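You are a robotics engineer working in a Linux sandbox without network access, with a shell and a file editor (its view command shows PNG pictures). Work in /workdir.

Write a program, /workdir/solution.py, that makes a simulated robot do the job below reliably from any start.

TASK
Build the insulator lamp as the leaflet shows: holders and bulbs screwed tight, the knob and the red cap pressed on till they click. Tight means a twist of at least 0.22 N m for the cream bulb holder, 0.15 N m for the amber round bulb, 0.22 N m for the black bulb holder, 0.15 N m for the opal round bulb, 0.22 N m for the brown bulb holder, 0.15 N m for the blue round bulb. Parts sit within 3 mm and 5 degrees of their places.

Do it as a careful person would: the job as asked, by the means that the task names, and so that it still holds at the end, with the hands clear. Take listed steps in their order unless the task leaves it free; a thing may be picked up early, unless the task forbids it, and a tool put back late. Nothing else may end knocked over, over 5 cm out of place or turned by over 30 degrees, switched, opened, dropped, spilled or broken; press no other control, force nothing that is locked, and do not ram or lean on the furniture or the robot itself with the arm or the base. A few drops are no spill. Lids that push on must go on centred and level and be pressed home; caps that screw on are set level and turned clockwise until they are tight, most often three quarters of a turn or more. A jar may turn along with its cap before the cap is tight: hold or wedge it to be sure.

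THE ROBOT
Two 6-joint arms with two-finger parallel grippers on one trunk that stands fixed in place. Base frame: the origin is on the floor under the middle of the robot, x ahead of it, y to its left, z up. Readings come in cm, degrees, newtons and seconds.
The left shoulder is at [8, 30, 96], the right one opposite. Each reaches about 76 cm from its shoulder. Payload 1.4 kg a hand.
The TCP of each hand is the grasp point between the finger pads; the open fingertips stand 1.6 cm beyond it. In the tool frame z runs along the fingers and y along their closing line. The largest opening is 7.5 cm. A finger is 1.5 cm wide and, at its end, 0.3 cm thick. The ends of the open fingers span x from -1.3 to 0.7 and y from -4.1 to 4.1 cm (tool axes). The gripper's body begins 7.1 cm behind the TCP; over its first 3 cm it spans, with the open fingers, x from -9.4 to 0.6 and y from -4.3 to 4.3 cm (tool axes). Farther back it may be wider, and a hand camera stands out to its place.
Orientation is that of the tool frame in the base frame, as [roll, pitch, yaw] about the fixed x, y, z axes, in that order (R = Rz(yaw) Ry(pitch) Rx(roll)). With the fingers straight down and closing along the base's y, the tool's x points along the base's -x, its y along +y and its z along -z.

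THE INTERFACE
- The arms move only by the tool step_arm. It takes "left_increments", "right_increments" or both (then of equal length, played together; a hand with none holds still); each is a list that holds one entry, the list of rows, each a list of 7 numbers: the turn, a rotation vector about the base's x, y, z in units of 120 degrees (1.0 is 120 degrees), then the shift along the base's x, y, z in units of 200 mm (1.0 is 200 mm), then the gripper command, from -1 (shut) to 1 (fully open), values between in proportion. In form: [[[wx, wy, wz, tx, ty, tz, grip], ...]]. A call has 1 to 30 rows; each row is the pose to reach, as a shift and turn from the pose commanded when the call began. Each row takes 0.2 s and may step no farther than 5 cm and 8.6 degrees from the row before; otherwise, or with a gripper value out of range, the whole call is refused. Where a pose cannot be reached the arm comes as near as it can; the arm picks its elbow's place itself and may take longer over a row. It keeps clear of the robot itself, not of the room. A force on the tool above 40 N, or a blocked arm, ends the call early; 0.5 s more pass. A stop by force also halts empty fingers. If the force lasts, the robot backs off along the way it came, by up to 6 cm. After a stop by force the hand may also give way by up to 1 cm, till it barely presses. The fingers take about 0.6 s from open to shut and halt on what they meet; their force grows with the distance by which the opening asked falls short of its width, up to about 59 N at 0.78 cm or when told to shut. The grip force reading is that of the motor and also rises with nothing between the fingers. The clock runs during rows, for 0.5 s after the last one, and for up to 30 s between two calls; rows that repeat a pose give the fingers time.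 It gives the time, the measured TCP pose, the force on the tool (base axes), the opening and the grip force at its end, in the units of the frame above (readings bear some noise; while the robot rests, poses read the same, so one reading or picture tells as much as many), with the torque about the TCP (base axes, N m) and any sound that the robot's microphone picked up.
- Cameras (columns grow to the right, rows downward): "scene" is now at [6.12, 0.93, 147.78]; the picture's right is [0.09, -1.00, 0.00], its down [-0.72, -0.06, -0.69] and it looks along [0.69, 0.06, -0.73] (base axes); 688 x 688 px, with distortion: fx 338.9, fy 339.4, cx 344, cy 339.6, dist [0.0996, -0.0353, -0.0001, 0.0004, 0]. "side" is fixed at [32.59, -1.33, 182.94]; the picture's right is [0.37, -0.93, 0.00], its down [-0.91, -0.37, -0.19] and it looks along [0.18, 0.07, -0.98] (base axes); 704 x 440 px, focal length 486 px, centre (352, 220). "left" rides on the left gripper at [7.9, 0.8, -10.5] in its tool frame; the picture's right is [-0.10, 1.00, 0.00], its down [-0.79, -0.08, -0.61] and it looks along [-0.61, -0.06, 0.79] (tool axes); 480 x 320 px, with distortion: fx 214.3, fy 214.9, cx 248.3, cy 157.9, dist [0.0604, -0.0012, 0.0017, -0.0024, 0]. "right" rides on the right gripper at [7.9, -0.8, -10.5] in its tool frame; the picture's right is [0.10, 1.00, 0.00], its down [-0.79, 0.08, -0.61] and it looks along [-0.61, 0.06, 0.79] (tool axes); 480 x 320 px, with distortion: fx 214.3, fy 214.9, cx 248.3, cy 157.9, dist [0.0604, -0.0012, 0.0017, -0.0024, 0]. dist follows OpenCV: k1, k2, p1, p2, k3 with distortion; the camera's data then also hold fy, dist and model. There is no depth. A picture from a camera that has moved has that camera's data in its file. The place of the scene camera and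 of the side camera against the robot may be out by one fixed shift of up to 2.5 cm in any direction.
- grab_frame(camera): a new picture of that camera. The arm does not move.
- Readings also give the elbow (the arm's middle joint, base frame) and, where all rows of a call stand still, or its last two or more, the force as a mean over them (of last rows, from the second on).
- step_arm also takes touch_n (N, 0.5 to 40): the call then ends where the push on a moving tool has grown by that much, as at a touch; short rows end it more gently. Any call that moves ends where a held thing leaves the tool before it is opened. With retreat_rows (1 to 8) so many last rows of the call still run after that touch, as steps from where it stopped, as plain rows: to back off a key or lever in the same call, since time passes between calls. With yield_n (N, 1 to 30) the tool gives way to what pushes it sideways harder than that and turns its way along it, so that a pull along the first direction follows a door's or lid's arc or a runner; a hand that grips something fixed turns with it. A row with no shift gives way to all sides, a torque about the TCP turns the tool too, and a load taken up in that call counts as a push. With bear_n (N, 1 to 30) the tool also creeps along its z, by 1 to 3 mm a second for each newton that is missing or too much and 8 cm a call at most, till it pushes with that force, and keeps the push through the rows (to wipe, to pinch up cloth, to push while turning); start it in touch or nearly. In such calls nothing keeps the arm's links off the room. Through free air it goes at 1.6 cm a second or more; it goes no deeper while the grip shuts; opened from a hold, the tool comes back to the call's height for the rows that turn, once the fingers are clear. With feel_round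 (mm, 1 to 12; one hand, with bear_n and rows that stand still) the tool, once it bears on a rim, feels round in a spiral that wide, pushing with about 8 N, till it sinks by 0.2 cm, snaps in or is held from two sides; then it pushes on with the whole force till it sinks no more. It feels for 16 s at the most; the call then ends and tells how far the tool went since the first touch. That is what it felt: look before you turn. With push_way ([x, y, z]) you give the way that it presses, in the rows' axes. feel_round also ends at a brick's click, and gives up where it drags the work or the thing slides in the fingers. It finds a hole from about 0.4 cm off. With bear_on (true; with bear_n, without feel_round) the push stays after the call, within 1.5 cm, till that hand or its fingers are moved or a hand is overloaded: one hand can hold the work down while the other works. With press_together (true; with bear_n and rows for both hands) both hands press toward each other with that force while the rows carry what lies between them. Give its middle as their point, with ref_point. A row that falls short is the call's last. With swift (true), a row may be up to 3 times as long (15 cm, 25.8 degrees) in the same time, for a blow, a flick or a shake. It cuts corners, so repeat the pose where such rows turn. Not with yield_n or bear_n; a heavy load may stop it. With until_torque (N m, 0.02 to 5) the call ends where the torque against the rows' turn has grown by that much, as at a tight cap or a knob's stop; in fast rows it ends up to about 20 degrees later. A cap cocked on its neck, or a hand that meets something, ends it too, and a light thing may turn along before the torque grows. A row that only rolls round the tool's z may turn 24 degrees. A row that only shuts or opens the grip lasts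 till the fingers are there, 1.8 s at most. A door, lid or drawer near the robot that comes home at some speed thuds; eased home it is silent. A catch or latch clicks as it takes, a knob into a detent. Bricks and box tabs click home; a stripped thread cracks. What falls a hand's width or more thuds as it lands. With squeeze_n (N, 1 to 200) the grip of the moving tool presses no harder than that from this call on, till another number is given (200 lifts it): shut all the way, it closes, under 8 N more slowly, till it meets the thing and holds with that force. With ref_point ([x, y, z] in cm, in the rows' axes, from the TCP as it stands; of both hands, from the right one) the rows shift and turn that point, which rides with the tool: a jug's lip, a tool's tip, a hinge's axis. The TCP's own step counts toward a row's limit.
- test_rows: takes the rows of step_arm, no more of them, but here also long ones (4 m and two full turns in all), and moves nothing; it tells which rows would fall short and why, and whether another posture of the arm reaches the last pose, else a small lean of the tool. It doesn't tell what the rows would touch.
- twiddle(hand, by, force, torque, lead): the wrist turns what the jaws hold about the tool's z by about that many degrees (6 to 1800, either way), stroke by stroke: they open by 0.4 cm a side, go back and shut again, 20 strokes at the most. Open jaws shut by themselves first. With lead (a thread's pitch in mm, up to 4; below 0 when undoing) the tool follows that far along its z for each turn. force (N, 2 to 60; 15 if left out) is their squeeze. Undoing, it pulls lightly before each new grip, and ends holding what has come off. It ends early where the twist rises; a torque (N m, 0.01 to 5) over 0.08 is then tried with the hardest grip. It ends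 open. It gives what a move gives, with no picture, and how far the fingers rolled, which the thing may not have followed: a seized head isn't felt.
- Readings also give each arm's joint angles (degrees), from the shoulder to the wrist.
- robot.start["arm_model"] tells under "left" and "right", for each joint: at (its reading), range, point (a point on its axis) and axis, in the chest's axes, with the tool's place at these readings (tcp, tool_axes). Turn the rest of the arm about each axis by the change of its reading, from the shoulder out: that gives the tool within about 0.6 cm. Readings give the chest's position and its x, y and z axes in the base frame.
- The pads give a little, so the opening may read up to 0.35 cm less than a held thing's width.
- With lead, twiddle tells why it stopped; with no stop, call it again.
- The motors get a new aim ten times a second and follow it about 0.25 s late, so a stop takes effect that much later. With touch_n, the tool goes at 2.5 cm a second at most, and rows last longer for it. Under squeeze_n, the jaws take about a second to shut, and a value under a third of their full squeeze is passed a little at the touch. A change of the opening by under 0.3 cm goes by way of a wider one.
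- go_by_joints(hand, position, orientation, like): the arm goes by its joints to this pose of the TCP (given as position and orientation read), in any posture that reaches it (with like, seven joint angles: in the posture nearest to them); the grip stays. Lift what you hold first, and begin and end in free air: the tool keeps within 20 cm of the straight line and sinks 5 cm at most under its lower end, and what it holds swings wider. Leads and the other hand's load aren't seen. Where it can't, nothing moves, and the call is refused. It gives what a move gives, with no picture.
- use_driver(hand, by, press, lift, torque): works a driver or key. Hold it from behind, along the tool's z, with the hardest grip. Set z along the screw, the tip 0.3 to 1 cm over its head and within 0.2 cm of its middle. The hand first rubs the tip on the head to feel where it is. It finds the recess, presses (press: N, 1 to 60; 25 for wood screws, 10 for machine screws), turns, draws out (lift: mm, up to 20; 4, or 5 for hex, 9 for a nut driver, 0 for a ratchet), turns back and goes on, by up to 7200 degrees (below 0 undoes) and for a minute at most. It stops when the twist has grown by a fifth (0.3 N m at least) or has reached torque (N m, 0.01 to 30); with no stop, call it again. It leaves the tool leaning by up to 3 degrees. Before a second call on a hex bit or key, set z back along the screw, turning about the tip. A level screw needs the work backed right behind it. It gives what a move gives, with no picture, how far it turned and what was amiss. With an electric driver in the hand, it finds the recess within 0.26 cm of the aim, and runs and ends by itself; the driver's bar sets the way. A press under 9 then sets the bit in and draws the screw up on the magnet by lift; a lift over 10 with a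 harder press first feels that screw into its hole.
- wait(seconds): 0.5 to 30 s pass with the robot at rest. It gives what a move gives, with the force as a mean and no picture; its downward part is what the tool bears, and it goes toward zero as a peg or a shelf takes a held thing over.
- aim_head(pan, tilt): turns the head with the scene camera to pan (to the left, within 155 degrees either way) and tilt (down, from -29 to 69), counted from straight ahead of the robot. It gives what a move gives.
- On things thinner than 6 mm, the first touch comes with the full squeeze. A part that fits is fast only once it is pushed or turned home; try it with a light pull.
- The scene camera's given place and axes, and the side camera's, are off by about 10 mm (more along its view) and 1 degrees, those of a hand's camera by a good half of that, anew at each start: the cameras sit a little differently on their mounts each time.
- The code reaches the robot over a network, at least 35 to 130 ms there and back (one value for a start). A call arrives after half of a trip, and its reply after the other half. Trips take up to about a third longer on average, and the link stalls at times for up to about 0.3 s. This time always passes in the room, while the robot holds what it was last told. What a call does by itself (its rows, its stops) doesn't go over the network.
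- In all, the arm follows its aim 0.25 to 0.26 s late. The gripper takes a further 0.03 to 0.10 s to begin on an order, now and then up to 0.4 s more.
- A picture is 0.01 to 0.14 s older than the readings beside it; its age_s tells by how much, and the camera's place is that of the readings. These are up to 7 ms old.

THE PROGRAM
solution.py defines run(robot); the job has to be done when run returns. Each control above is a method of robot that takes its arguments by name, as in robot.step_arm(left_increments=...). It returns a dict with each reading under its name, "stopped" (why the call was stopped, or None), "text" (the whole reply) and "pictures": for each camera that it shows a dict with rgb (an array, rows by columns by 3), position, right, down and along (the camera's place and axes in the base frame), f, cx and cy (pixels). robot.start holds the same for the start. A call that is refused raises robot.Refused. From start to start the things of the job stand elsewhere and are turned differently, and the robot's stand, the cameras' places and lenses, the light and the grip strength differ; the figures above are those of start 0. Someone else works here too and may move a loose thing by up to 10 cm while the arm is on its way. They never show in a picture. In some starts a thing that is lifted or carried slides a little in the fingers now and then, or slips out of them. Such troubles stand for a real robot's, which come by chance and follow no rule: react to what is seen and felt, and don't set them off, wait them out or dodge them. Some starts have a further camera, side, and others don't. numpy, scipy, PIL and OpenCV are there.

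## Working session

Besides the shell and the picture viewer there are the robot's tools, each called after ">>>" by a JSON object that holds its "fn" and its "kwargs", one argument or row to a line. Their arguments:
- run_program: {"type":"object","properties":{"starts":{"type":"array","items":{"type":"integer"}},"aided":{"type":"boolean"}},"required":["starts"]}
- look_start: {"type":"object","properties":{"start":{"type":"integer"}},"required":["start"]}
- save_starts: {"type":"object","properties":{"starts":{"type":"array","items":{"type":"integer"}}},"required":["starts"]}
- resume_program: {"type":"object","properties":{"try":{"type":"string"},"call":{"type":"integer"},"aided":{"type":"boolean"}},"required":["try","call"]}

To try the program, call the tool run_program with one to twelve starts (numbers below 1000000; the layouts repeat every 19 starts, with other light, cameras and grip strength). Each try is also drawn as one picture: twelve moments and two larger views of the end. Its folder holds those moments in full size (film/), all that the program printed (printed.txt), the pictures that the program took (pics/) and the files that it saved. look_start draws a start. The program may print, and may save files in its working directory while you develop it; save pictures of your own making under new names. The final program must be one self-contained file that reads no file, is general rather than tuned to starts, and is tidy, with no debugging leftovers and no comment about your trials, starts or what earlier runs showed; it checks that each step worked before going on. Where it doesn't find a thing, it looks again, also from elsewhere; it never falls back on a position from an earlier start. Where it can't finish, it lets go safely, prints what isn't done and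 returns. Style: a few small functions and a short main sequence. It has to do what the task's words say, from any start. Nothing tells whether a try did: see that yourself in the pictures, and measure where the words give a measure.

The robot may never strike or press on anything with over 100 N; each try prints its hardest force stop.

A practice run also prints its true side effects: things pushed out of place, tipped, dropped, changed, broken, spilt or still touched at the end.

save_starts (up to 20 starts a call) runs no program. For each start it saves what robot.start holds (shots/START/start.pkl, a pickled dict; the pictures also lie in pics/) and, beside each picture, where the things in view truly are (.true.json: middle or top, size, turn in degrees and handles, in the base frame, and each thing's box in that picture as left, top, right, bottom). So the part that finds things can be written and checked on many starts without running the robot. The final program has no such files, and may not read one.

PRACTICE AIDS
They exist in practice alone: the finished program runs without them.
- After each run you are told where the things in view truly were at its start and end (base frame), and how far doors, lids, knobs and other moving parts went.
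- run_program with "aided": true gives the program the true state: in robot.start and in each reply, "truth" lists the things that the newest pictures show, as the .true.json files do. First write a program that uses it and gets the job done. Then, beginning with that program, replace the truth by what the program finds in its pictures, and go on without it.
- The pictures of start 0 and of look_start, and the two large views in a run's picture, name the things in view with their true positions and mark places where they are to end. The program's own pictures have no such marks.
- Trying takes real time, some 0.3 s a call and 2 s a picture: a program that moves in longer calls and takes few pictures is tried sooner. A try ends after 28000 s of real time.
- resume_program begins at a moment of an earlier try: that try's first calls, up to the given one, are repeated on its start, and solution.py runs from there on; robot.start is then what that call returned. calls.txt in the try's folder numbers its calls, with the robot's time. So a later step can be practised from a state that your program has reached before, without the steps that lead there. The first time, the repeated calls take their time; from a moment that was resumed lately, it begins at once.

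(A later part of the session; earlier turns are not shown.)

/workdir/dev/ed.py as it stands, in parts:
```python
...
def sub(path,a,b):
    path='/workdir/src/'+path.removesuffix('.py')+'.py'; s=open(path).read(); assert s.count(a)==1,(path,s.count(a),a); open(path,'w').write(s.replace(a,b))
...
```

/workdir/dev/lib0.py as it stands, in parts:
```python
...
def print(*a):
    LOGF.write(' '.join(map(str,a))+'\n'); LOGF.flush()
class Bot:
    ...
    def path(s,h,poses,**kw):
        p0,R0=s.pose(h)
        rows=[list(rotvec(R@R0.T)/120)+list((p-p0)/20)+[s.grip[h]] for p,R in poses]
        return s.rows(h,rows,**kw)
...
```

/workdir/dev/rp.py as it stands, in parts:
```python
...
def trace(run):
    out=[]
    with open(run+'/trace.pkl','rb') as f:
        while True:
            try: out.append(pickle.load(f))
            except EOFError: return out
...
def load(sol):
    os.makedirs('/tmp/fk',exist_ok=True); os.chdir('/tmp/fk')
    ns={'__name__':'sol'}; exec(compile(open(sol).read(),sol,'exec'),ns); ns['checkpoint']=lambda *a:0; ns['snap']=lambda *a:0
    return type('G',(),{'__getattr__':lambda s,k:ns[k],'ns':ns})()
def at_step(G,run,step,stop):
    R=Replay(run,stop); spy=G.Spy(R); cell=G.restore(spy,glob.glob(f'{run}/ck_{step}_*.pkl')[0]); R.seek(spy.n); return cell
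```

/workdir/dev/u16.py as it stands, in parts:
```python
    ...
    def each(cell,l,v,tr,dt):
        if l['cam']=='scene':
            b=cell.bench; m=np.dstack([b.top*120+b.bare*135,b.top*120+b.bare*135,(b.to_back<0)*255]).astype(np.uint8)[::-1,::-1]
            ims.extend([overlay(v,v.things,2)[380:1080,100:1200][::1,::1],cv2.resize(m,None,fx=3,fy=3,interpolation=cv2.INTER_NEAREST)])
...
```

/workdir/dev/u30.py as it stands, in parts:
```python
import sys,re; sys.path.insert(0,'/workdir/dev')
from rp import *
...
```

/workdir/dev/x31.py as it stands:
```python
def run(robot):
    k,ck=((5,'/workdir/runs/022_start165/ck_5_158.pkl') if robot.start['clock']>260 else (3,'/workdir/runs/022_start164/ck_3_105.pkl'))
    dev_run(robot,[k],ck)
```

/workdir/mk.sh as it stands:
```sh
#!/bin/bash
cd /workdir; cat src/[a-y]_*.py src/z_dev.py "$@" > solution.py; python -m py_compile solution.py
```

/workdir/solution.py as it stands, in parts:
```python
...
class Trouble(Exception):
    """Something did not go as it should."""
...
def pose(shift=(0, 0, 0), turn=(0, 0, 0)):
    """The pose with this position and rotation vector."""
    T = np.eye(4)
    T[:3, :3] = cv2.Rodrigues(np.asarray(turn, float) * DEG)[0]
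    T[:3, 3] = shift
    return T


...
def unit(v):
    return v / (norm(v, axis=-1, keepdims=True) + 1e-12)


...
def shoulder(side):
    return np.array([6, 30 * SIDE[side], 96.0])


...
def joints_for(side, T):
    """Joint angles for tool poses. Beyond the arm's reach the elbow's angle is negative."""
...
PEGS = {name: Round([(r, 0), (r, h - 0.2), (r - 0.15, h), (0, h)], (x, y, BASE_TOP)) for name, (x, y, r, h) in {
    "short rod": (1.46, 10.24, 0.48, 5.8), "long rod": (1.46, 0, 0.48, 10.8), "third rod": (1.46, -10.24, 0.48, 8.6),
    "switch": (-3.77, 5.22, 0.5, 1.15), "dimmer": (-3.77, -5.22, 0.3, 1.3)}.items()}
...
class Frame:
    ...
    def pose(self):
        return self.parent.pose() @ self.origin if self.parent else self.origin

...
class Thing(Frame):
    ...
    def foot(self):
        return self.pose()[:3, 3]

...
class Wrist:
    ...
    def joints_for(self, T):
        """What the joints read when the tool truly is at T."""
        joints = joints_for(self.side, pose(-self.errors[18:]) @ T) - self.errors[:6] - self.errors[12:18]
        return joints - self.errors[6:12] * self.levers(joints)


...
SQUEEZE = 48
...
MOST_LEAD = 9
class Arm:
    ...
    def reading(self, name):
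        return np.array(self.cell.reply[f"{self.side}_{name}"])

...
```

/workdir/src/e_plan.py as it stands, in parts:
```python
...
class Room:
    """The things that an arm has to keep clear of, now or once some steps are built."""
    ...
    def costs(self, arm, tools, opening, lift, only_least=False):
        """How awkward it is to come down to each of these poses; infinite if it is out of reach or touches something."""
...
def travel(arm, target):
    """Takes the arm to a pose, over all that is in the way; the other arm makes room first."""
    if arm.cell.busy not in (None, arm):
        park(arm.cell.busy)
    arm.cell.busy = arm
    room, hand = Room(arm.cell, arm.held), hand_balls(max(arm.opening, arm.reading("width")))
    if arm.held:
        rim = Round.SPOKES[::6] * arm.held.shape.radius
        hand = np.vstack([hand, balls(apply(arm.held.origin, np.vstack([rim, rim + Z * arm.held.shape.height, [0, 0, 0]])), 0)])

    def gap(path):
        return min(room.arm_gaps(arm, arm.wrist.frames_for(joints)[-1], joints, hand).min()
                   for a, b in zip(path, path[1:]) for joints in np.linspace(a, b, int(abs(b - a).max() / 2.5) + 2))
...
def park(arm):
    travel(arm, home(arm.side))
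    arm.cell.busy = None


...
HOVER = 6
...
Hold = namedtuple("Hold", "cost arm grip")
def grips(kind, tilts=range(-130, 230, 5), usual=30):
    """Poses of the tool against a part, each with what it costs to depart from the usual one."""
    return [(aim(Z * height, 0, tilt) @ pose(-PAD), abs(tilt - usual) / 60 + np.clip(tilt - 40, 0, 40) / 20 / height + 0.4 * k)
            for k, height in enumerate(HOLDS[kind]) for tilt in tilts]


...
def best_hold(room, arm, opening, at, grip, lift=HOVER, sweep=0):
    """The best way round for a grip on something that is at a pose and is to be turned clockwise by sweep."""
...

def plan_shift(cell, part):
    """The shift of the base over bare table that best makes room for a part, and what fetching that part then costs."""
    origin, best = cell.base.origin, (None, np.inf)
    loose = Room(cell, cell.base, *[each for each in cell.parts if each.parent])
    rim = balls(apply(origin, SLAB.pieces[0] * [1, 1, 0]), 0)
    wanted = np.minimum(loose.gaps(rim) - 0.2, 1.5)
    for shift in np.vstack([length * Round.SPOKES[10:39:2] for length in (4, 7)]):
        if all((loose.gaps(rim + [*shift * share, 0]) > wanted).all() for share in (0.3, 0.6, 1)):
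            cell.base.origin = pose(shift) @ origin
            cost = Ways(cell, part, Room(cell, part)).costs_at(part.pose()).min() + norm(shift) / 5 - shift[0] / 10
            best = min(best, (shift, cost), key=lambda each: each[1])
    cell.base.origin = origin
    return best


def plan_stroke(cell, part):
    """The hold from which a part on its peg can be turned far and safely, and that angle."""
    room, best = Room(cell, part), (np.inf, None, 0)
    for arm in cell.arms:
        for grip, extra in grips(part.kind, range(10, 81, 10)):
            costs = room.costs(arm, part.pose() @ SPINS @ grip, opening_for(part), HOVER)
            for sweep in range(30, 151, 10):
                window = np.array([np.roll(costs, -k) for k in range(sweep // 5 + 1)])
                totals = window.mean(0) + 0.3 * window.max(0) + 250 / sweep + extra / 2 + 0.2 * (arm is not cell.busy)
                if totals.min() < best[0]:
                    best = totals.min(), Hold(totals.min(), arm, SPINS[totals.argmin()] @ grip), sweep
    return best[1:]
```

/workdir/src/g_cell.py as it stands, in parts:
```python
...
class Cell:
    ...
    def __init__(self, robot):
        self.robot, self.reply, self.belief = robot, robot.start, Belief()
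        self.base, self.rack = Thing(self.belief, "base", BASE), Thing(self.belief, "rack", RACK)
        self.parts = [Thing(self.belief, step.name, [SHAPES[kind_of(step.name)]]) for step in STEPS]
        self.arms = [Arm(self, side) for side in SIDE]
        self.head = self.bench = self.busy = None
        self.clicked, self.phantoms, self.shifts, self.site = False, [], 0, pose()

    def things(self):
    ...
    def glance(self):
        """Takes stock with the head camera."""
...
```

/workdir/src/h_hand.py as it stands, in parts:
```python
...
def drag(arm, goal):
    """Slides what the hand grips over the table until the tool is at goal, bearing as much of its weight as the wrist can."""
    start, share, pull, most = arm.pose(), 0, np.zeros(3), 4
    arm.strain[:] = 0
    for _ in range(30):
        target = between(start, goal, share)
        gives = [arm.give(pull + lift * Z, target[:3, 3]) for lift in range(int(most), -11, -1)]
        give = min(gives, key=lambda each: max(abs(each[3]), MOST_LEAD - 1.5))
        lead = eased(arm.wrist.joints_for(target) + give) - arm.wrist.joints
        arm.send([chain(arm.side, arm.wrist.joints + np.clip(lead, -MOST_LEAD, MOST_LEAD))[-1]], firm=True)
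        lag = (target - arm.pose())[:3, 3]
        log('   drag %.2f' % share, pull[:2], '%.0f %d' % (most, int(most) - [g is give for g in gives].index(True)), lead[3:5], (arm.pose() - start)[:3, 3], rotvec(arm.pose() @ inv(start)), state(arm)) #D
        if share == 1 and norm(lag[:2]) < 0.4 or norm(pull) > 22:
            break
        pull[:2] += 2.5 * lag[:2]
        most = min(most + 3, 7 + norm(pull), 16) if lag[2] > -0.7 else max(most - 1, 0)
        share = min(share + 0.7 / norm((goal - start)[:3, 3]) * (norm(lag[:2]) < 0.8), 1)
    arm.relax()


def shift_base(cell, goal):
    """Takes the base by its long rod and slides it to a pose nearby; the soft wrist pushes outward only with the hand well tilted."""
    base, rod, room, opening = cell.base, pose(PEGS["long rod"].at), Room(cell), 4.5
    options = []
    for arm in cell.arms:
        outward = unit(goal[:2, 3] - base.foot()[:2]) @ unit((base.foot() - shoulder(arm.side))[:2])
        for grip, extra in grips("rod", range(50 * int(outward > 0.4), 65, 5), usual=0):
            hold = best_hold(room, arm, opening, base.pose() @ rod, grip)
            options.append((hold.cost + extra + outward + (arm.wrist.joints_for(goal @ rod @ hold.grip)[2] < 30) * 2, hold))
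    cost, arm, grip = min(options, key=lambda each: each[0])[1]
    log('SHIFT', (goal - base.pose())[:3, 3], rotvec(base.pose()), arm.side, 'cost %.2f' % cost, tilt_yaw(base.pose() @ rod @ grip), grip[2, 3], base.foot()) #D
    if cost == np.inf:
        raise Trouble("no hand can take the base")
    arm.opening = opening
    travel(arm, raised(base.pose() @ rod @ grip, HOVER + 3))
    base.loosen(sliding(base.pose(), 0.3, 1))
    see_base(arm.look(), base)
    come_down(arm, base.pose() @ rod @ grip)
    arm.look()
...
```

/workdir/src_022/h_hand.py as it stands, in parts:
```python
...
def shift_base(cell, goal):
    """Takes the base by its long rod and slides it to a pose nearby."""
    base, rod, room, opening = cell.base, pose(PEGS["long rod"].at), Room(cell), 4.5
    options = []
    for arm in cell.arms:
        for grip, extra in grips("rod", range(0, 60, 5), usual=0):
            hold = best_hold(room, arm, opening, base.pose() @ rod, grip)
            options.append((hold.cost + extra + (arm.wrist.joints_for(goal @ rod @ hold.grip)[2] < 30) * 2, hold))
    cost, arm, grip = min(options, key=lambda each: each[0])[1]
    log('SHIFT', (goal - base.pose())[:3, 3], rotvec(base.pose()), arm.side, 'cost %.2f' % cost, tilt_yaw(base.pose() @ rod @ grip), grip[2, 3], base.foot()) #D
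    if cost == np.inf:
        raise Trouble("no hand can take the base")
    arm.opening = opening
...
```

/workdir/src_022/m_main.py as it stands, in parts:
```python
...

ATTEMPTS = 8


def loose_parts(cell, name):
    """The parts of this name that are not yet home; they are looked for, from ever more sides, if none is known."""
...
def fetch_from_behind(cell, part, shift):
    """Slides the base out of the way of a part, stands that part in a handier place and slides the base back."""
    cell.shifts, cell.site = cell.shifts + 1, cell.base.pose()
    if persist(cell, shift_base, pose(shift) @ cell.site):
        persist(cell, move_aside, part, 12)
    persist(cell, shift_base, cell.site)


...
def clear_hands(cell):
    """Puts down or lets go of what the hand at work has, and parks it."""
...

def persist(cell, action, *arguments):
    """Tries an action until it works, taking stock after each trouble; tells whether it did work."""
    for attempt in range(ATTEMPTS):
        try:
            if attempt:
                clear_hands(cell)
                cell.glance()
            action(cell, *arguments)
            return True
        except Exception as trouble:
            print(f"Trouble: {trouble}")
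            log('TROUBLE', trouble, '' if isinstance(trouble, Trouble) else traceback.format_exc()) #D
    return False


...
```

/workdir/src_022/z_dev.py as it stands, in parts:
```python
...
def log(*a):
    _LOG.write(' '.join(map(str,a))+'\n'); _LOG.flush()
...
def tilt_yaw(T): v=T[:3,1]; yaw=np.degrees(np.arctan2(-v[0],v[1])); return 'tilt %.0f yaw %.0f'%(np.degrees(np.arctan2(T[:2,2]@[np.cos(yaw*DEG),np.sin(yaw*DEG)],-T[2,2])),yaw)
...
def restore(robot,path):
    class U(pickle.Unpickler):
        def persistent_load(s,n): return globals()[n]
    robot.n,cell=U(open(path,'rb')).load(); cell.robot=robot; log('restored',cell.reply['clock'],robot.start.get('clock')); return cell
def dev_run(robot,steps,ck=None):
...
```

```bash
cd /workdir && cat dev/ed.py && python - <<'E'
import sys; sys.path.insert(0,'/workdir/dev')
from ed import *
sub('src/h_hand.py','''    """Takes the base by its long rod and slides it to a pose nearby; the soft wrist pushes outward only with the hand well tilted."""
    base, rod, room, opening = cell.base, pose(PEGS["long rod"].at), Room(cell), 4.5
    options = []
    for arm in cell.arms:
        outward = unit(goal[:2, 3] - base.foot()[:2]) @ unit((base.foot() - shoulder(arm.side))[:2])
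        for grip, extra in grips("rod", range(50 * int(outward > 0.4), 65, 5), usual=0):
            hold = best_hold(room, arm, opening, base.pose() @ rod, grip)
            options.append((hold.cost + extra + outward + (arm.wrist.joints_for(goal @ rod @ hold.grip)[2] < 30) * 2, hold))
    cost, arm, grip = min(options, key=lambda each: each[0])[1]
''','''    """Takes the base by its long rod and slides it to a pose nearby."""
    base, rod, opening = cell.base, pose(PEGS["long rod"].at), 4.5
    cost, arm, grip = plan_drag(cell, goal, rod, opening)
''')
sub('src/e_plan.py','''def plan_stroke(''','''def plan_drag(cell, goal, rod, opening):
    """The hold on a rod for sliding the base: the soft wrist pushes outward only well tilted, and sideways only steep."""
    base, room, loose, holds = cell.base, Room(cell), loose_things(cell), []
    for arm in cell.arms:
        outward = unit(goal[:2, 3] - base.foot()[:2]) @ unit((base.foot() - shoulder(arm.side))[:2])
        for grip, extra in grips("rod", range(0, 75, 5), usual=0):
            (cost, _, grip), steep = best_hold(room, arm, opening, base.pose() @ rod, grip), grip[2, 2] ** 2
            weak = 5 * steep if outward > 0.75 else 4 * (1 - steep) * (1 - outward ** 2)
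            holds.append(Hold(cost + extra + weak + loose.costs(arm, (goal @ rod @ grip)[None], opening, HOVER)[0], arm, grip))
    return min(holds, key=lambda hold: hold.cost)


def plan_stroke(''')
sub('src/e_plan.py','''    origin, best = cell.base.origin, (None, np.inf)
    loose = Room(cell, cell.base, *[each for each in cell.parts if each.parent])
''','''    origin, loose, best = cell.base.origin, loose_things(cell), (None, np.inf)
''')
sub('src/e_plan.py','''def plan_shift(''','''def loose_things(cell):
    return Room(cell, cell.base, *[part for part in cell.parts if part.parent])


def plan_shift(''')
sub('src/e_plan.py','''    if arm.cell.busy not in (None, arm):
        park(arm.cell.busy)
''','''    if not arm.held and arm.reading("gripper_force") > SQUEEZE / 2:
        raise Trouble(f"the {arm.side} hand has not let go")
    if arm.cell.busy not in (None, arm):
        park(arm.cell.busy)
''')
sub('src/h_hand.py','max(abs(each[3]), MOST_LEAD - 1.5)','max(abs(each[3]), MOST_LEAD - 3)')
sub('src/m_main.py','''def persist(cell, action, *arguments):
    """Tries an action until it works, taking stock after each trouble; tells whether it did work."""
    for attempt in range(ATTEMPTS):
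        try:
            if attempt:
                clear_hands(cell)
                cell.glance()
            action(cell, *arguments)
            return True
        except Exception as trouble:
''','''def persist(cell, action, *arguments, attempts=8):
    """Tries an action until it works, taking stock after each trouble; tells whether it did work."""
    for _ in range(attempts):
        try:
            if cell.troubled:
                clear_hands(cell)
                cell.glance()
                cell.troubled = False
            action(cell, *arguments)
            return True
        except Exception as trouble:
            cell.troubled = True
''')
sub('src/m_main.py','''ATTEMPTS = 8


''','')
sub('src/m_main.py','''    if persist(cell, shift_base, pose(shift) @ cell.site):
        persist(cell, move_aside, part, 12)
    persist(cell, shift_base, cell.site)
''','''    if persist(cell, shift_base, pose(shift) @ cell.site, attempts=4):
        persist(cell, move_aside, part, 12)
    if not persist(cell, shift_base, cell.site, attempts=4):
        raise Trouble("the base is not quite back in its place")
''')
sub('src/g_cell.py','''        self.clicked, self.phantoms, self.shifts, self.site = False, [], 0, pose()
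''','''        self.clicked = self.troubled = False
        self.phantoms, self.shifts, self.site = [], 0, pose()
''')
sub('src/z_dev.py',"cell.robot=robot; log('restored'","cell.robot=robot; cell.troubled=False; log('restored'")
E
./mk.sh dev/x31.py; cat > dev/u31.py <<'E'
import sys,re; sys.path.insert(0,'/workdir/dev')
from rp import *
G=load('/workdir/solution.py')
for run,k,s in (('022_start165',5,(-4.95,4.95,0)),('022_start164',3,(-2,3.46,0)),('022_start162',0,(1.04,-3.86,0))):
    cell=at_step(G,'/workdir/runs/'+run,k,10**6); o=cell.base.origin.copy(); rod=G.pose(G.PEGS['long rod'].at)
    for a,b in ((o,G.pose(s)@o),(G.pose(s)@o,o)):
        cell.base.origin=a; h=G.plan_drag(cell,b,rod,4.5); print(run,(b-a)[:2,3],h.arm.side,'%.2f'%h.cost,G.tilt_yaw(a@rod@h.grip),h.grip[2,3])
E
python dev/u31.py
```

```text
import re
def sub(path,a,b):
    path='/workdir/src/'+path.removesuffix('.py')+'.py'; s=open(path).read(); assert s.count(a)==1,(path,s.count(a),a); open(path,'w').write(s.replace(a,b))
def func(path,name,new):
    "replace a top-level function or a method"
    path='/workdir/src/'+path.removesuffix('.py')+'.py'; s=open(path).read(); m=re.search(r'^( *)def '+name+r'\(.*?\n(?=\n*(?:\1def |\1@|[^\s]|\Z))',s,re.S|re.M); assert m,name
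    ind=m[1]; lines=s[m.start():].split('\n'); k=1
    while k<len(lines) and (not lines[k].strip() or lines[k].startswith(ind+' ')): k+=1
    while not lines[k-1].strip(): k-=1
    open(path,'w').write(s[:m.start()]+new.strip('\n')+'\n'+'\n'.join(lines[k:]))
Traceback (most recent call last):
  File "<stdin>", line 3, in <module>
  File "/workdir/dev/ed.py", line 3, in sub
    path='/workdir/src/'+path.removesuffix('.py')+'.py'; s=open(path).read(); assert s.count(a)==1,(path,s.count(a),a); open(path,'w').write(s.replace(a,b))
                                                           ~~~~^^^^^^
FileNotFoundError: [Errno 2] No such file or directory: '/workdir/src/src/h_hand.py'
Traceback (most recent call last):
  File "/workdir/dev/u31.py", line 7, in <module>
    cell.base.origin=a; h=G.plan_drag(cell,b,rod,4.5); print(run,(b-a)[:2,3],h.arm.side,'%.2f'%h.cost,G.tilt_yaw(a@rod@h.grip),h.grip[2,3])
                          ^^^^^^^^^^^
  File "/workdir/dev/rp.py", line 32, in <lambda>
    return type('G',(),{'__getattr__':lambda s,k:ns[k],'ns':ns})()
                                                 ~~^^^
KeyError: 'plan_drag'
```

```bash
cd /workdir && sed -i "s#path.removesuffix('.py')#path.removesuffix('.py').removeprefix('src/')#" dev/ed.py && python - <<'E'
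import sys; sys.path.insert(0,'/workdir/dev')
from ed import *
sub('src/h_hand.py','''    """Takes the base by its long rod and slides it to a pose nearby; the soft wrist pushes outward only with the hand well tilted."""
    base, rod, room, opening = cell.base, pose(PEGS["long rod"].at), Room(cell), 4.5
    options = []
    for arm in cell.arms:
        outward = unit(goal[:2, 3] - base.foot()[:2]) @ unit((base.foot() - shoulder(arm.side))[:2])
        for grip, extra in grips("rod", range(50 * int(outward > 0.4), 65, 5), usual=0):
            hold = best_hold(room, arm, opening, base.pose() @ rod, grip)
            options.append((hold.cost + extra + outward + (arm.wrist.joints_for(goal @ rod @ hold.grip)[2] < 30) * 2, hold))
    cost, arm, grip = min(options, key=lambda each: each[0])[1]
''','''    """Takes the base by its long rod and slides it to a pose nearby."""
    base, rod, opening = cell.base, pose(PEGS["long rod"].at), 4.5
    cost, arm, grip = plan_drag(cell, goal, rod, opening)
''')
sub('src/e_plan.py','''def plan_stroke(''','''def plan_drag(cell, goal, rod, opening):
    """The hold on a rod for sliding the base: the soft wrist pushes outward only well tilted, and sideways only steep."""
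    base, room, loose, holds = cell.base, Room(cell), loose_things(cell), []
    for arm in cell.arms:
        outward = unit(goal[:2, 3] - base.foot()[:2]) @ unit((base.foot() - shoulder(arm.side))[:2])
        for grip, extra in grips("rod", range(0, 75, 5), usual=0):
            (cost, _, grip), steep = best_hold(room, arm, opening, base.pose() @ rod, grip), grip[2, 2] ** 2
            weak = 5 * steep if outward > 0.75 else 4 * (1 - steep) * (1 - outward ** 2)
            holds.append(Hold(cost + extra + weak + loose.costs(arm, (goal @ rod @ grip)[None], opening, HOVER)[0], arm, grip))
    return min(holds, key=lambda hold: hold.cost)


def plan_stroke(''')
sub('src/e_plan.py','''    origin, best = cell.base.origin, (None, np.inf)
    loose = Room(cell, cell.base, *[each for each in cell.parts if each.parent])
''','''    origin, loose, best = cell.base.origin, loose_things(cell), (None, np.inf)
''')
sub('src/e_plan.py','''def plan_shift(''','''def loose_things(cell):
    return Room(cell, cell.base, *[part for part in cell.parts if part.parent])


def plan_shift(''')
sub('src/e_plan.py','''    if arm.cell.busy not in (None, arm):
        park(arm.cell.busy)
''','''    if not arm.held and arm.reading("gripper_force") > SQUEEZE / 2:
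        raise Trouble(f"the {arm.side} hand has not let go")
    if arm.cell.busy not in (None, arm):
        park(arm.cell.busy)
''')
sub('src/h_hand.py','max(abs(each[3]), MOST_LEAD - 1.5)','max(abs(each[3]), MOST_LEAD - 3)')
sub('src/m_main.py','''def persist(cell, action, *arguments):
    """Tries an action until it works, taking stock after each trouble; tells whether it did work."""
    for attempt in range(ATTEMPTS):
        try:
            if attempt:
                clear_hands(cell)
                cell.glance()
            action(cell, *arguments)
            return True
        except Exception as trouble:
''','''def persist(cell, action, *arguments, attempts=8):
    """Tries an action until it works, taking stock after each trouble; tells whether it did work."""
    for _ in range(attempts):
        try:
            if cell.troubled:
                clear_hands(cell)
                cell.glance()
                cell.troubled = False
            action(cell, *arguments)
            return True
        except Exception as trouble:
            cell.troubled = True
''')
sub('src/m_main.py','''ATTEMPTS = 8


''','')
sub('src/m_main.py','''    if persist(cell, shift_base, pose(shift) @ cell.site):
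        persist(cell, move_aside, part, 12)
    persist(cell, shift_base, cell.site)
''','''    if persist(cell, shift_base, pose(shift) @ cell.site, attempts=4):
        persist(cell, move_aside, part, 12)
    if not persist(cell, shift_base, cell.site, attempts=4):
        raise Trouble("the base is not quite back in its place")
''')
sub('src/g_cell.py','''        self.clicked, self.phantoms, self.shifts, self.site = False, [], 0, pose()
''','''        self.clicked = self.troubled = False
        self.phantoms, self.shifts, self.site = [], 0, pose()
''')
sub('src/z_dev.py',"cell.robot=robot; log('restored'","cell.robot=robot; cell.troubled=False; log('restored'")
E
./mk.sh dev/x31.py; python dev/u31.py
python - <<'E'
import sys; sys.path.insert(0,'/workdir/dev')
from rp import *
import numpy as np
# gripper force readings with open hands
v=[]
for run in ('022_start152','022_start160','022_start169'):
    for n,k,kw,r,_ in trace('/workdir/runs/'+run):
        if k=='step_arm':
            s='left' if 'left_increments' in kw else 'right'
            if kw[s+'_increments'][0][-1][6]>-0.99: v.append(r[s+'_gripper_force'])
print(np.percentile(v,[50,99,99.9,100]),np.sort(v)[-10:])
E
```

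```text
022_start165 [-4.95  4.95] left 1.43 tilt 40 yaw -25 4.394601965056285
022_start165 [ 4.95 -4.95] left 2.54 tilt 70 yaw -20 7.02995866748285
022_start164 [-2.    3.46] left 1.36 tilt 35 yaw -26 4.433867331559201
022_start164 [ 2.   -3.46] left 2.30 tilt 70 yaw -26 4.02995866748285
022_start162 [ 1.04 -3.86] left 0.86 tilt 5 yaw -17 7.513625846641277
022_start162 [-1.04  3.86] left 0.84 tilt 5 yaw -22 7.513625846641277
[0.1 0.2 0.3 0.6] [0.2 0.2 0.2 0.2 0.2 0.2 0.2 0.3 0.3 0.6]
```

>>> {"fn": "resume_program", "kwargs": {
  "try": "022_start165",
  "call": 158,
  "aided": true
}}

```text
start 165: the program ran to its end; ended at 470 s after 106 calls; force stops 0; side effects: none; picture: runs/025_start165/film.png
truly, at the start (base frame, cm): oak lamp base middle [58.0, 5.0, 81.5], turned -90.0 degrees; brass cup middle [58.0, 25.0, 74.6], turned -78.0 degrees; brown insulator middle [42.7, 27.6, 75.8], turned -116.0 degrees; brass cup middle [53.9, 42.9, 74.6], turned -115.0 degrees; white insulator middle [51.0, 29.2, 75.8], turned -98.0 degrees; steel collar middle [42.6, 4.0, 74.7], turned 1.0 degrees; green insulator middle [42.7, 18.2, 75.8], turned 143.0 degrees; brass cup middle [38.3, 35.3, 74.6], turned 166.0 degrees; copper sleeve middle [40.3, -5.7, 75.4], turned -138.0 degrees; white insulator middle [58.4, 32.4, 75.8], turned 115.0 degrees; cream bulb holder middle [43.5, -11.6, 76.5], turned -168.0 degrees; amber round bulb middle [46.6, -31.8, 77.8], turned -50.0 degrees; black bulb holder middle [72.6, -0.8, 76.5], turned -137.0 degrees; opal round bulb middle [73.8, -17.1, 77.8], turned 81.0 degrees; brown bulb holder middle [39.0, -36.4, 76.5], turned 38.0 degrees; blue round bulb middle [48.3, -23.2, 77.8], turned 5.0 degrees
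truly, at the end (base frame, cm): oak lamp base middle [58.2, 5.8, 81.5], turned -90.0 degrees; brass cup middle [59.5, -4.4, 78.8], turned -50.0 degrees; brown insulator middle [59.8, 16.0, 81.2], turned -125.0 degrees; brass cup middle [59.7, 16.0, 78.8], turned -147.0 degrees; white insulator middle [51.0, 29.2, 75.8], turned -98.0 degrees; steel collar middle [42.6, 4.0, 74.7], turned 1.0 degrees; green insulator middle [42.7, 18.2, 75.8], turned 143.0 degrees; brass cup middle [59.6, 5.9, 78.8], turned 172.0 degrees; copper sleeve middle [40.3, -5.7, 75.4], turned -138.0 degrees; white insulator middle [58.4, 32.4, 75.8], turned 115.0 degrees; cream bulb holder middle [43.5, -11.6, 76.5], turned -168.0 degrees; amber round bulb middle [46.6, -31.8, 77.8], turned -50.0 degrees; black bulb holder middle [41.9, 9.5, 76.5], turned -126.0 degrees; opal round bulb middle [73.8, -17.1, 77.8], turned 81.0 degrees; brown bulb holder middle [39.0, -36.4, 76.5], turned 38.0 degrees; blue round bulb middle [48.3, -23.2, 77.8], turned 5.0 degrees
```

```bash
cd /workdir && grep -v "^  held\|^  look\|sink" runs/025_start165/dbg.txt | cut -c1-190 | head -90
```

```text
restored 302.7 302.8
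====== 5 Step(name='brown insulator', peg='short rod', seat=1.2) real 0
CHECKPOINT 5 call 158 clock 302.7
  endangered black holder [72.71 -0.98 74.  ] inf
  aside? black holder inf 10
  shift? [-4.95  4.95  0.  ] 7.00660570146169
SHIFT [-4.95  4.95  0.  ] [ 0.   -0.   -0.26] left cost 1.43 tilt 40 yaw -25 4.394601965056285 [57.98  4.96 74.  ]
   drag 0.00 [0. 0.] 4 4 [-2.74  0.02] [ 0.04 -0.15  0.16] [-0.22 -0.12 -0.12] #166 t320 F[ 3.8 -0.3 -3.1] T[-0.12  0.29 -0.01] w0.95 g52.1
   drag 0.10 [-0.09  0.37] 7 7 [-5.82 -0.33] [0.11 0.02 0.23] [-0.74 -1.42 -0.59] #167 t321 F[ 6.3 -4.8 -7.8] T[0.06 0.21 0.02] w0.95 g52.0
   drag 0.20 [-1.62  1.55] 9 9 [-3.2  -1.01] [0.02 0.12 0.34] [-1.1  -2.69 -1.05] #168 t322 F[ 11.   -7.8 -10.4] T[ 0.37  0.28 -0.05] w0.94 g51.8
   drag 0.20 [-4.16  3.72] 12 12 [ 1.22 -2.07] [-0.26  0.49  0.26] [-0.89 -2.03 -0.81] #169 t323 F[  6.6  -5.6 -10. ] T[-0.11  0.28 -0.06] w0.94 g51.8
   drag 0.20 [-6.    4.95] 15 14 [ 1.92 -2.33] [-0.45  0.67  0.25] [-0.72 -1.45 -0.57] #170 t323 F[  7.6  -5.5 -12.4] T[-0.01  0.08  0.04] w0.94 g52.0
   drag 0.30 [-7.37  5.74] 16 16 [ 1.   -2.39] [-1.23  1.32  0.27] [-0.25 -0.58 -0.39] #171 t324 F[  6.6  -7.6 -12.2] T[0.04 0.18 0.05] w0.94 g52.0
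   drag 0.40 [-8.03  6.12] 16 16 [ 0.7  -2.33] [-2.13  2.11  0.18] [0.14 0.32 0.12] #172 t325 F[  2.7  -4.6 -12. ] T[-0.02  0.03  0.02] w0.94 g52.0
   drag 0.50 [-7.68  5.77] 16 16 [-0.79 -1.87] [-2.62  2.6   0.24] [0.06 0.34 0.36] #173 t326 F[  5.8  -4.8 -12.6] T[-0.01  0.27 -0.01] w0.94 g51.8
   drag 0.61 [-7.36  5.4 ] 16 16 [-1.36 -1.59] [-3.14  3.02  0.4 ] [0.16 0.08 0.  ] #174 t327 F[  7.9  -5.5 -11.8] T[0.   0.31 0.12] w0.94 g51.6
   drag 0.71 [-6.97  5.24] 16 15 [-1.08 -1.71] [-3.58  3.43  0.36] [ 0.12 -0.02  0.21] #175 t328 F[  7.9  -6.7 -11.8] T[0.21 0.32 0.04] w0.94 g51.8
   drag 0.81 [-6.75  5.28] 16 15 [-1.14 -1.7 ] [-3.99  3.93  0.34] [0.11 0.09 0.25] #176 t328 F[ 10.   -7.5 -13.3] T[0.22 0.23 0.13] w0.94 g52.0
   drag 0.91 [-6.73  5.28] 16 15 [-1.31 -1.7 ] [-4.42  4.3   0.29] [ 0.15 -0.48  0.05] #177 t329 F[  7.   -5.3 -10.4] T[ 0.16  0.32 -0.05] w0.94 g51.9
   drag 1.00 [-6.89  5.59] 16 15 [-0.17 -1.86] [-5.03  5.09  0.2 ] [0.05 0.42 0.38] #178 t330 F[  6.5  -5.5 -12.4] T[0.12 0.26 0.  ] w0.94 g52.1
  find base 0.53 0.85 [52.95  9.83 73.98] [51.96  9.82 74.  ]
   base now [52.95  9.84 74.  ] [-0.   -0.    5.77] err[ 0.15  0.04 -4.97] tilt 0 z 74.0 base err[0.15 0.04]
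  aside? black holder 5.009818152035318 12
PICK black holder right [72.69 -0.97 74.  ] cost 5.01 tilt 65 yaw 35
  at [ 0.03 -0.02 -0.27] 0.79 e23 #191 t364 F[ 0.1 -0.8 -1.1] T[0.01 0.   0.  ] w4.98 g0.0
  moving [-0.06  0.14 -0.  ]
SET DOWN black holder [42. 10. 74.] [0. 0. 1.] cost 0.02 7 True tilt 59 yaw 45
  down [41.86  9.76 74.15] [0.08 0.09 0.99] [ 0.07 -0.06 -0.    0.03 -0.   -0.1 ] #201 t377 F[-0.6  0.   0.2] T[-0.02  0.   -0.02] w3.68 g51.9
SHIFT [ 5.17 -4.85  0.  ] [-0.  -0.   5.6] left cost 2.63 tilt 70 yaw -29 7.02995866748285 [52.81  9.8  74.  ]
   drag 0.00 [0. 0.] 4 4 [-4.78  0.2 ] [ 0.08 -0.02  0.14] [-0.2  -0.34  0.01] #217 t403 F[-2.  -1.3 -4. ] T[-0.19 -0.26  0.23] w0.94 g51.9
   drag 0.10 [-0.2   0.04] 7 4 [-3.43  0.57] [ 0.05 -0.24  0.05] [-0.2   0.1  -0.35] #218 t404 F[-13.3   6.1   2.5] T[-0.17 -0.1   0.1 ] w0.95 g52.2
   drag 0.20 [ 0.95 -0.57] 8 4 [-4.22  0.68] [ 0.44 -0.29  0.16] [-0.09  1.05 -0.3 ] #219 t404 F[-12.7   6.1   1.3] T[-0.21 -0.16 -0.02] w0.95 g52.6
   drag 0.20 [ 2.37 -2.26] 10 3 [-6.81  1.25] [ 0.46 -0.33  0.14] [-0.13  1.18 -0.28] #220 t405 F[-16.2   8.7   4.1] T[-0.07  0.03  0.01] w0.94 g52.1
   drag 0.20 [ 3.77 -3.85] 12 2 [-7.11  1.91] [ 0.45 -0.34  0.1 ] [-0.3   1.14 -0.45] #221 t406 F[-12.8   8.1   4.3] T[0.17 0.02 0.14] w0.94 g52.2
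   drag 0.20 [ 5.19 -5.42] 15 0 [-5.74  2.16] [ 0.42 -0.39  0.09] [-0.22  1.33 -0.55] #222 t407 F[-16.2  10.2   5.7] T[-0.08  0.06  0.05] w0.94 g52.1
   drag 0.20 [ 6.67 -6.87] 16 -1 [-6.3   2.61] [ 0.49 -0.4   0.13] [-0.41  1.3  -0.52] #223 t408 F[-16.   11.5   6.7] T[-0.1   0.08  0.01] w0.94 g52.1
   drag 0.30 [ 7.99 -8.27] 16 -2 [-5.23  3.38] [ 1.38 -1.17  0.06] [-0.47  0.71 -1.05] #224 t408 F[-10.1   9.9   2.7] T[-0.09 -0.25  0.06] w0.94 g52.5
   drag 0.40 [ 8.34 -8.97] 16 -2 [-4.86  4.01] [ 1.89 -1.5   0.08] [-0.43  0.71 -1.25] #225 t409 F[-14.7  11.7   5.9] T[ 0.23 -0.04  0.16] w0.94 g51.5
   drag 0.50 [  8.69 -10.04] 16 -2 [-5.3   4.98] [ 2.47 -2.16  0.08] [-0.46  0.41 -1.76] #226 t410 F[-9.9 10.2 -0.2] T[-0.09 -0.37  0.13] w0.94 g52.2
   drag 0.60 [  8.84 -10.68] 16 -3 [-3.87  5.63] [ 2.96 -2.58  0.07] [-0.48  0.55 -2.43] #227 t411 F[-7.6 10.5  1.4] T[-0.14 -0.35  0.06] w0.94 g52.5
   drag 0.70 [  9.05 -11.47] 16 -3 [-4.36  5.83] [ 3.5  -3.02  0.03] [-0.6   0.3  -3.02] #228 t412 F[-9.4 11.5  1.5] T[-0.03 -0.33  0.05] w0.94 g52.0
   drag 0.80 [  9.17 -12.37] 16 -3 [-3.93  6.26] [ 4.15 -3.74  0.03] [-0.54  0.07 -3.83] #229 t412 F[-8.  10.9  1.1] T[0.12 0.07 0.04] w0.94 g51.8
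   drag 0.90 [  8.94 -12.65] 16 -3 [-3.87  6.51] [ 4.56 -4.11  0.05] [-0.73  0.06 -4.4 ] #230 t413 F[-8.5 11.2  1.6] T[-0.01 -0.33  0.09] w0.94 g52.4
   drag 1.00 [  8.94 -13.24] 16 -3 [-3.61  6.68] [ 5.15 -4.69  0.03] [-0.69 -0.04 -5.2 ] #231 t414 F[-5.6 11.   0.9] T[0.11 0.04 0.05] w0.94 g52.0
  find base 0.44 0.78 [58.17  5.82 74.13] [58.3  5.5 74. ]
   base now [58.22  5.82 74.  ] [-0.    0.   -0.94] err[ 0.02  0.02 -4.97] tilt 0 z 74.0 base err[0.02 0.02]
PICK brown insulator left [42.83 27.84 74.  ] cost 0.05 tilt 40 yaw -6
  at [ 0.04  0.04 -0.04] 0.73 e124 #243 t441 F[0.  0.4 0.4] T[0.01 0.03 0.  ] w5.64 g0.1
FIT Step(name='brown insulator', peg='short rod', seat=1.2) cost 0.12 tilt 41 yaw -16
  lined up [-0.04  0.02 -0.13] #251 t452 F[-0.7  0.7 -0.8] T[0.02 0.02 0.01] w4.16 g51.9
   probe -0.15 0
  SLID
CHECKPOINT end call 259 clock 460.8
END 469.4 real 295
```

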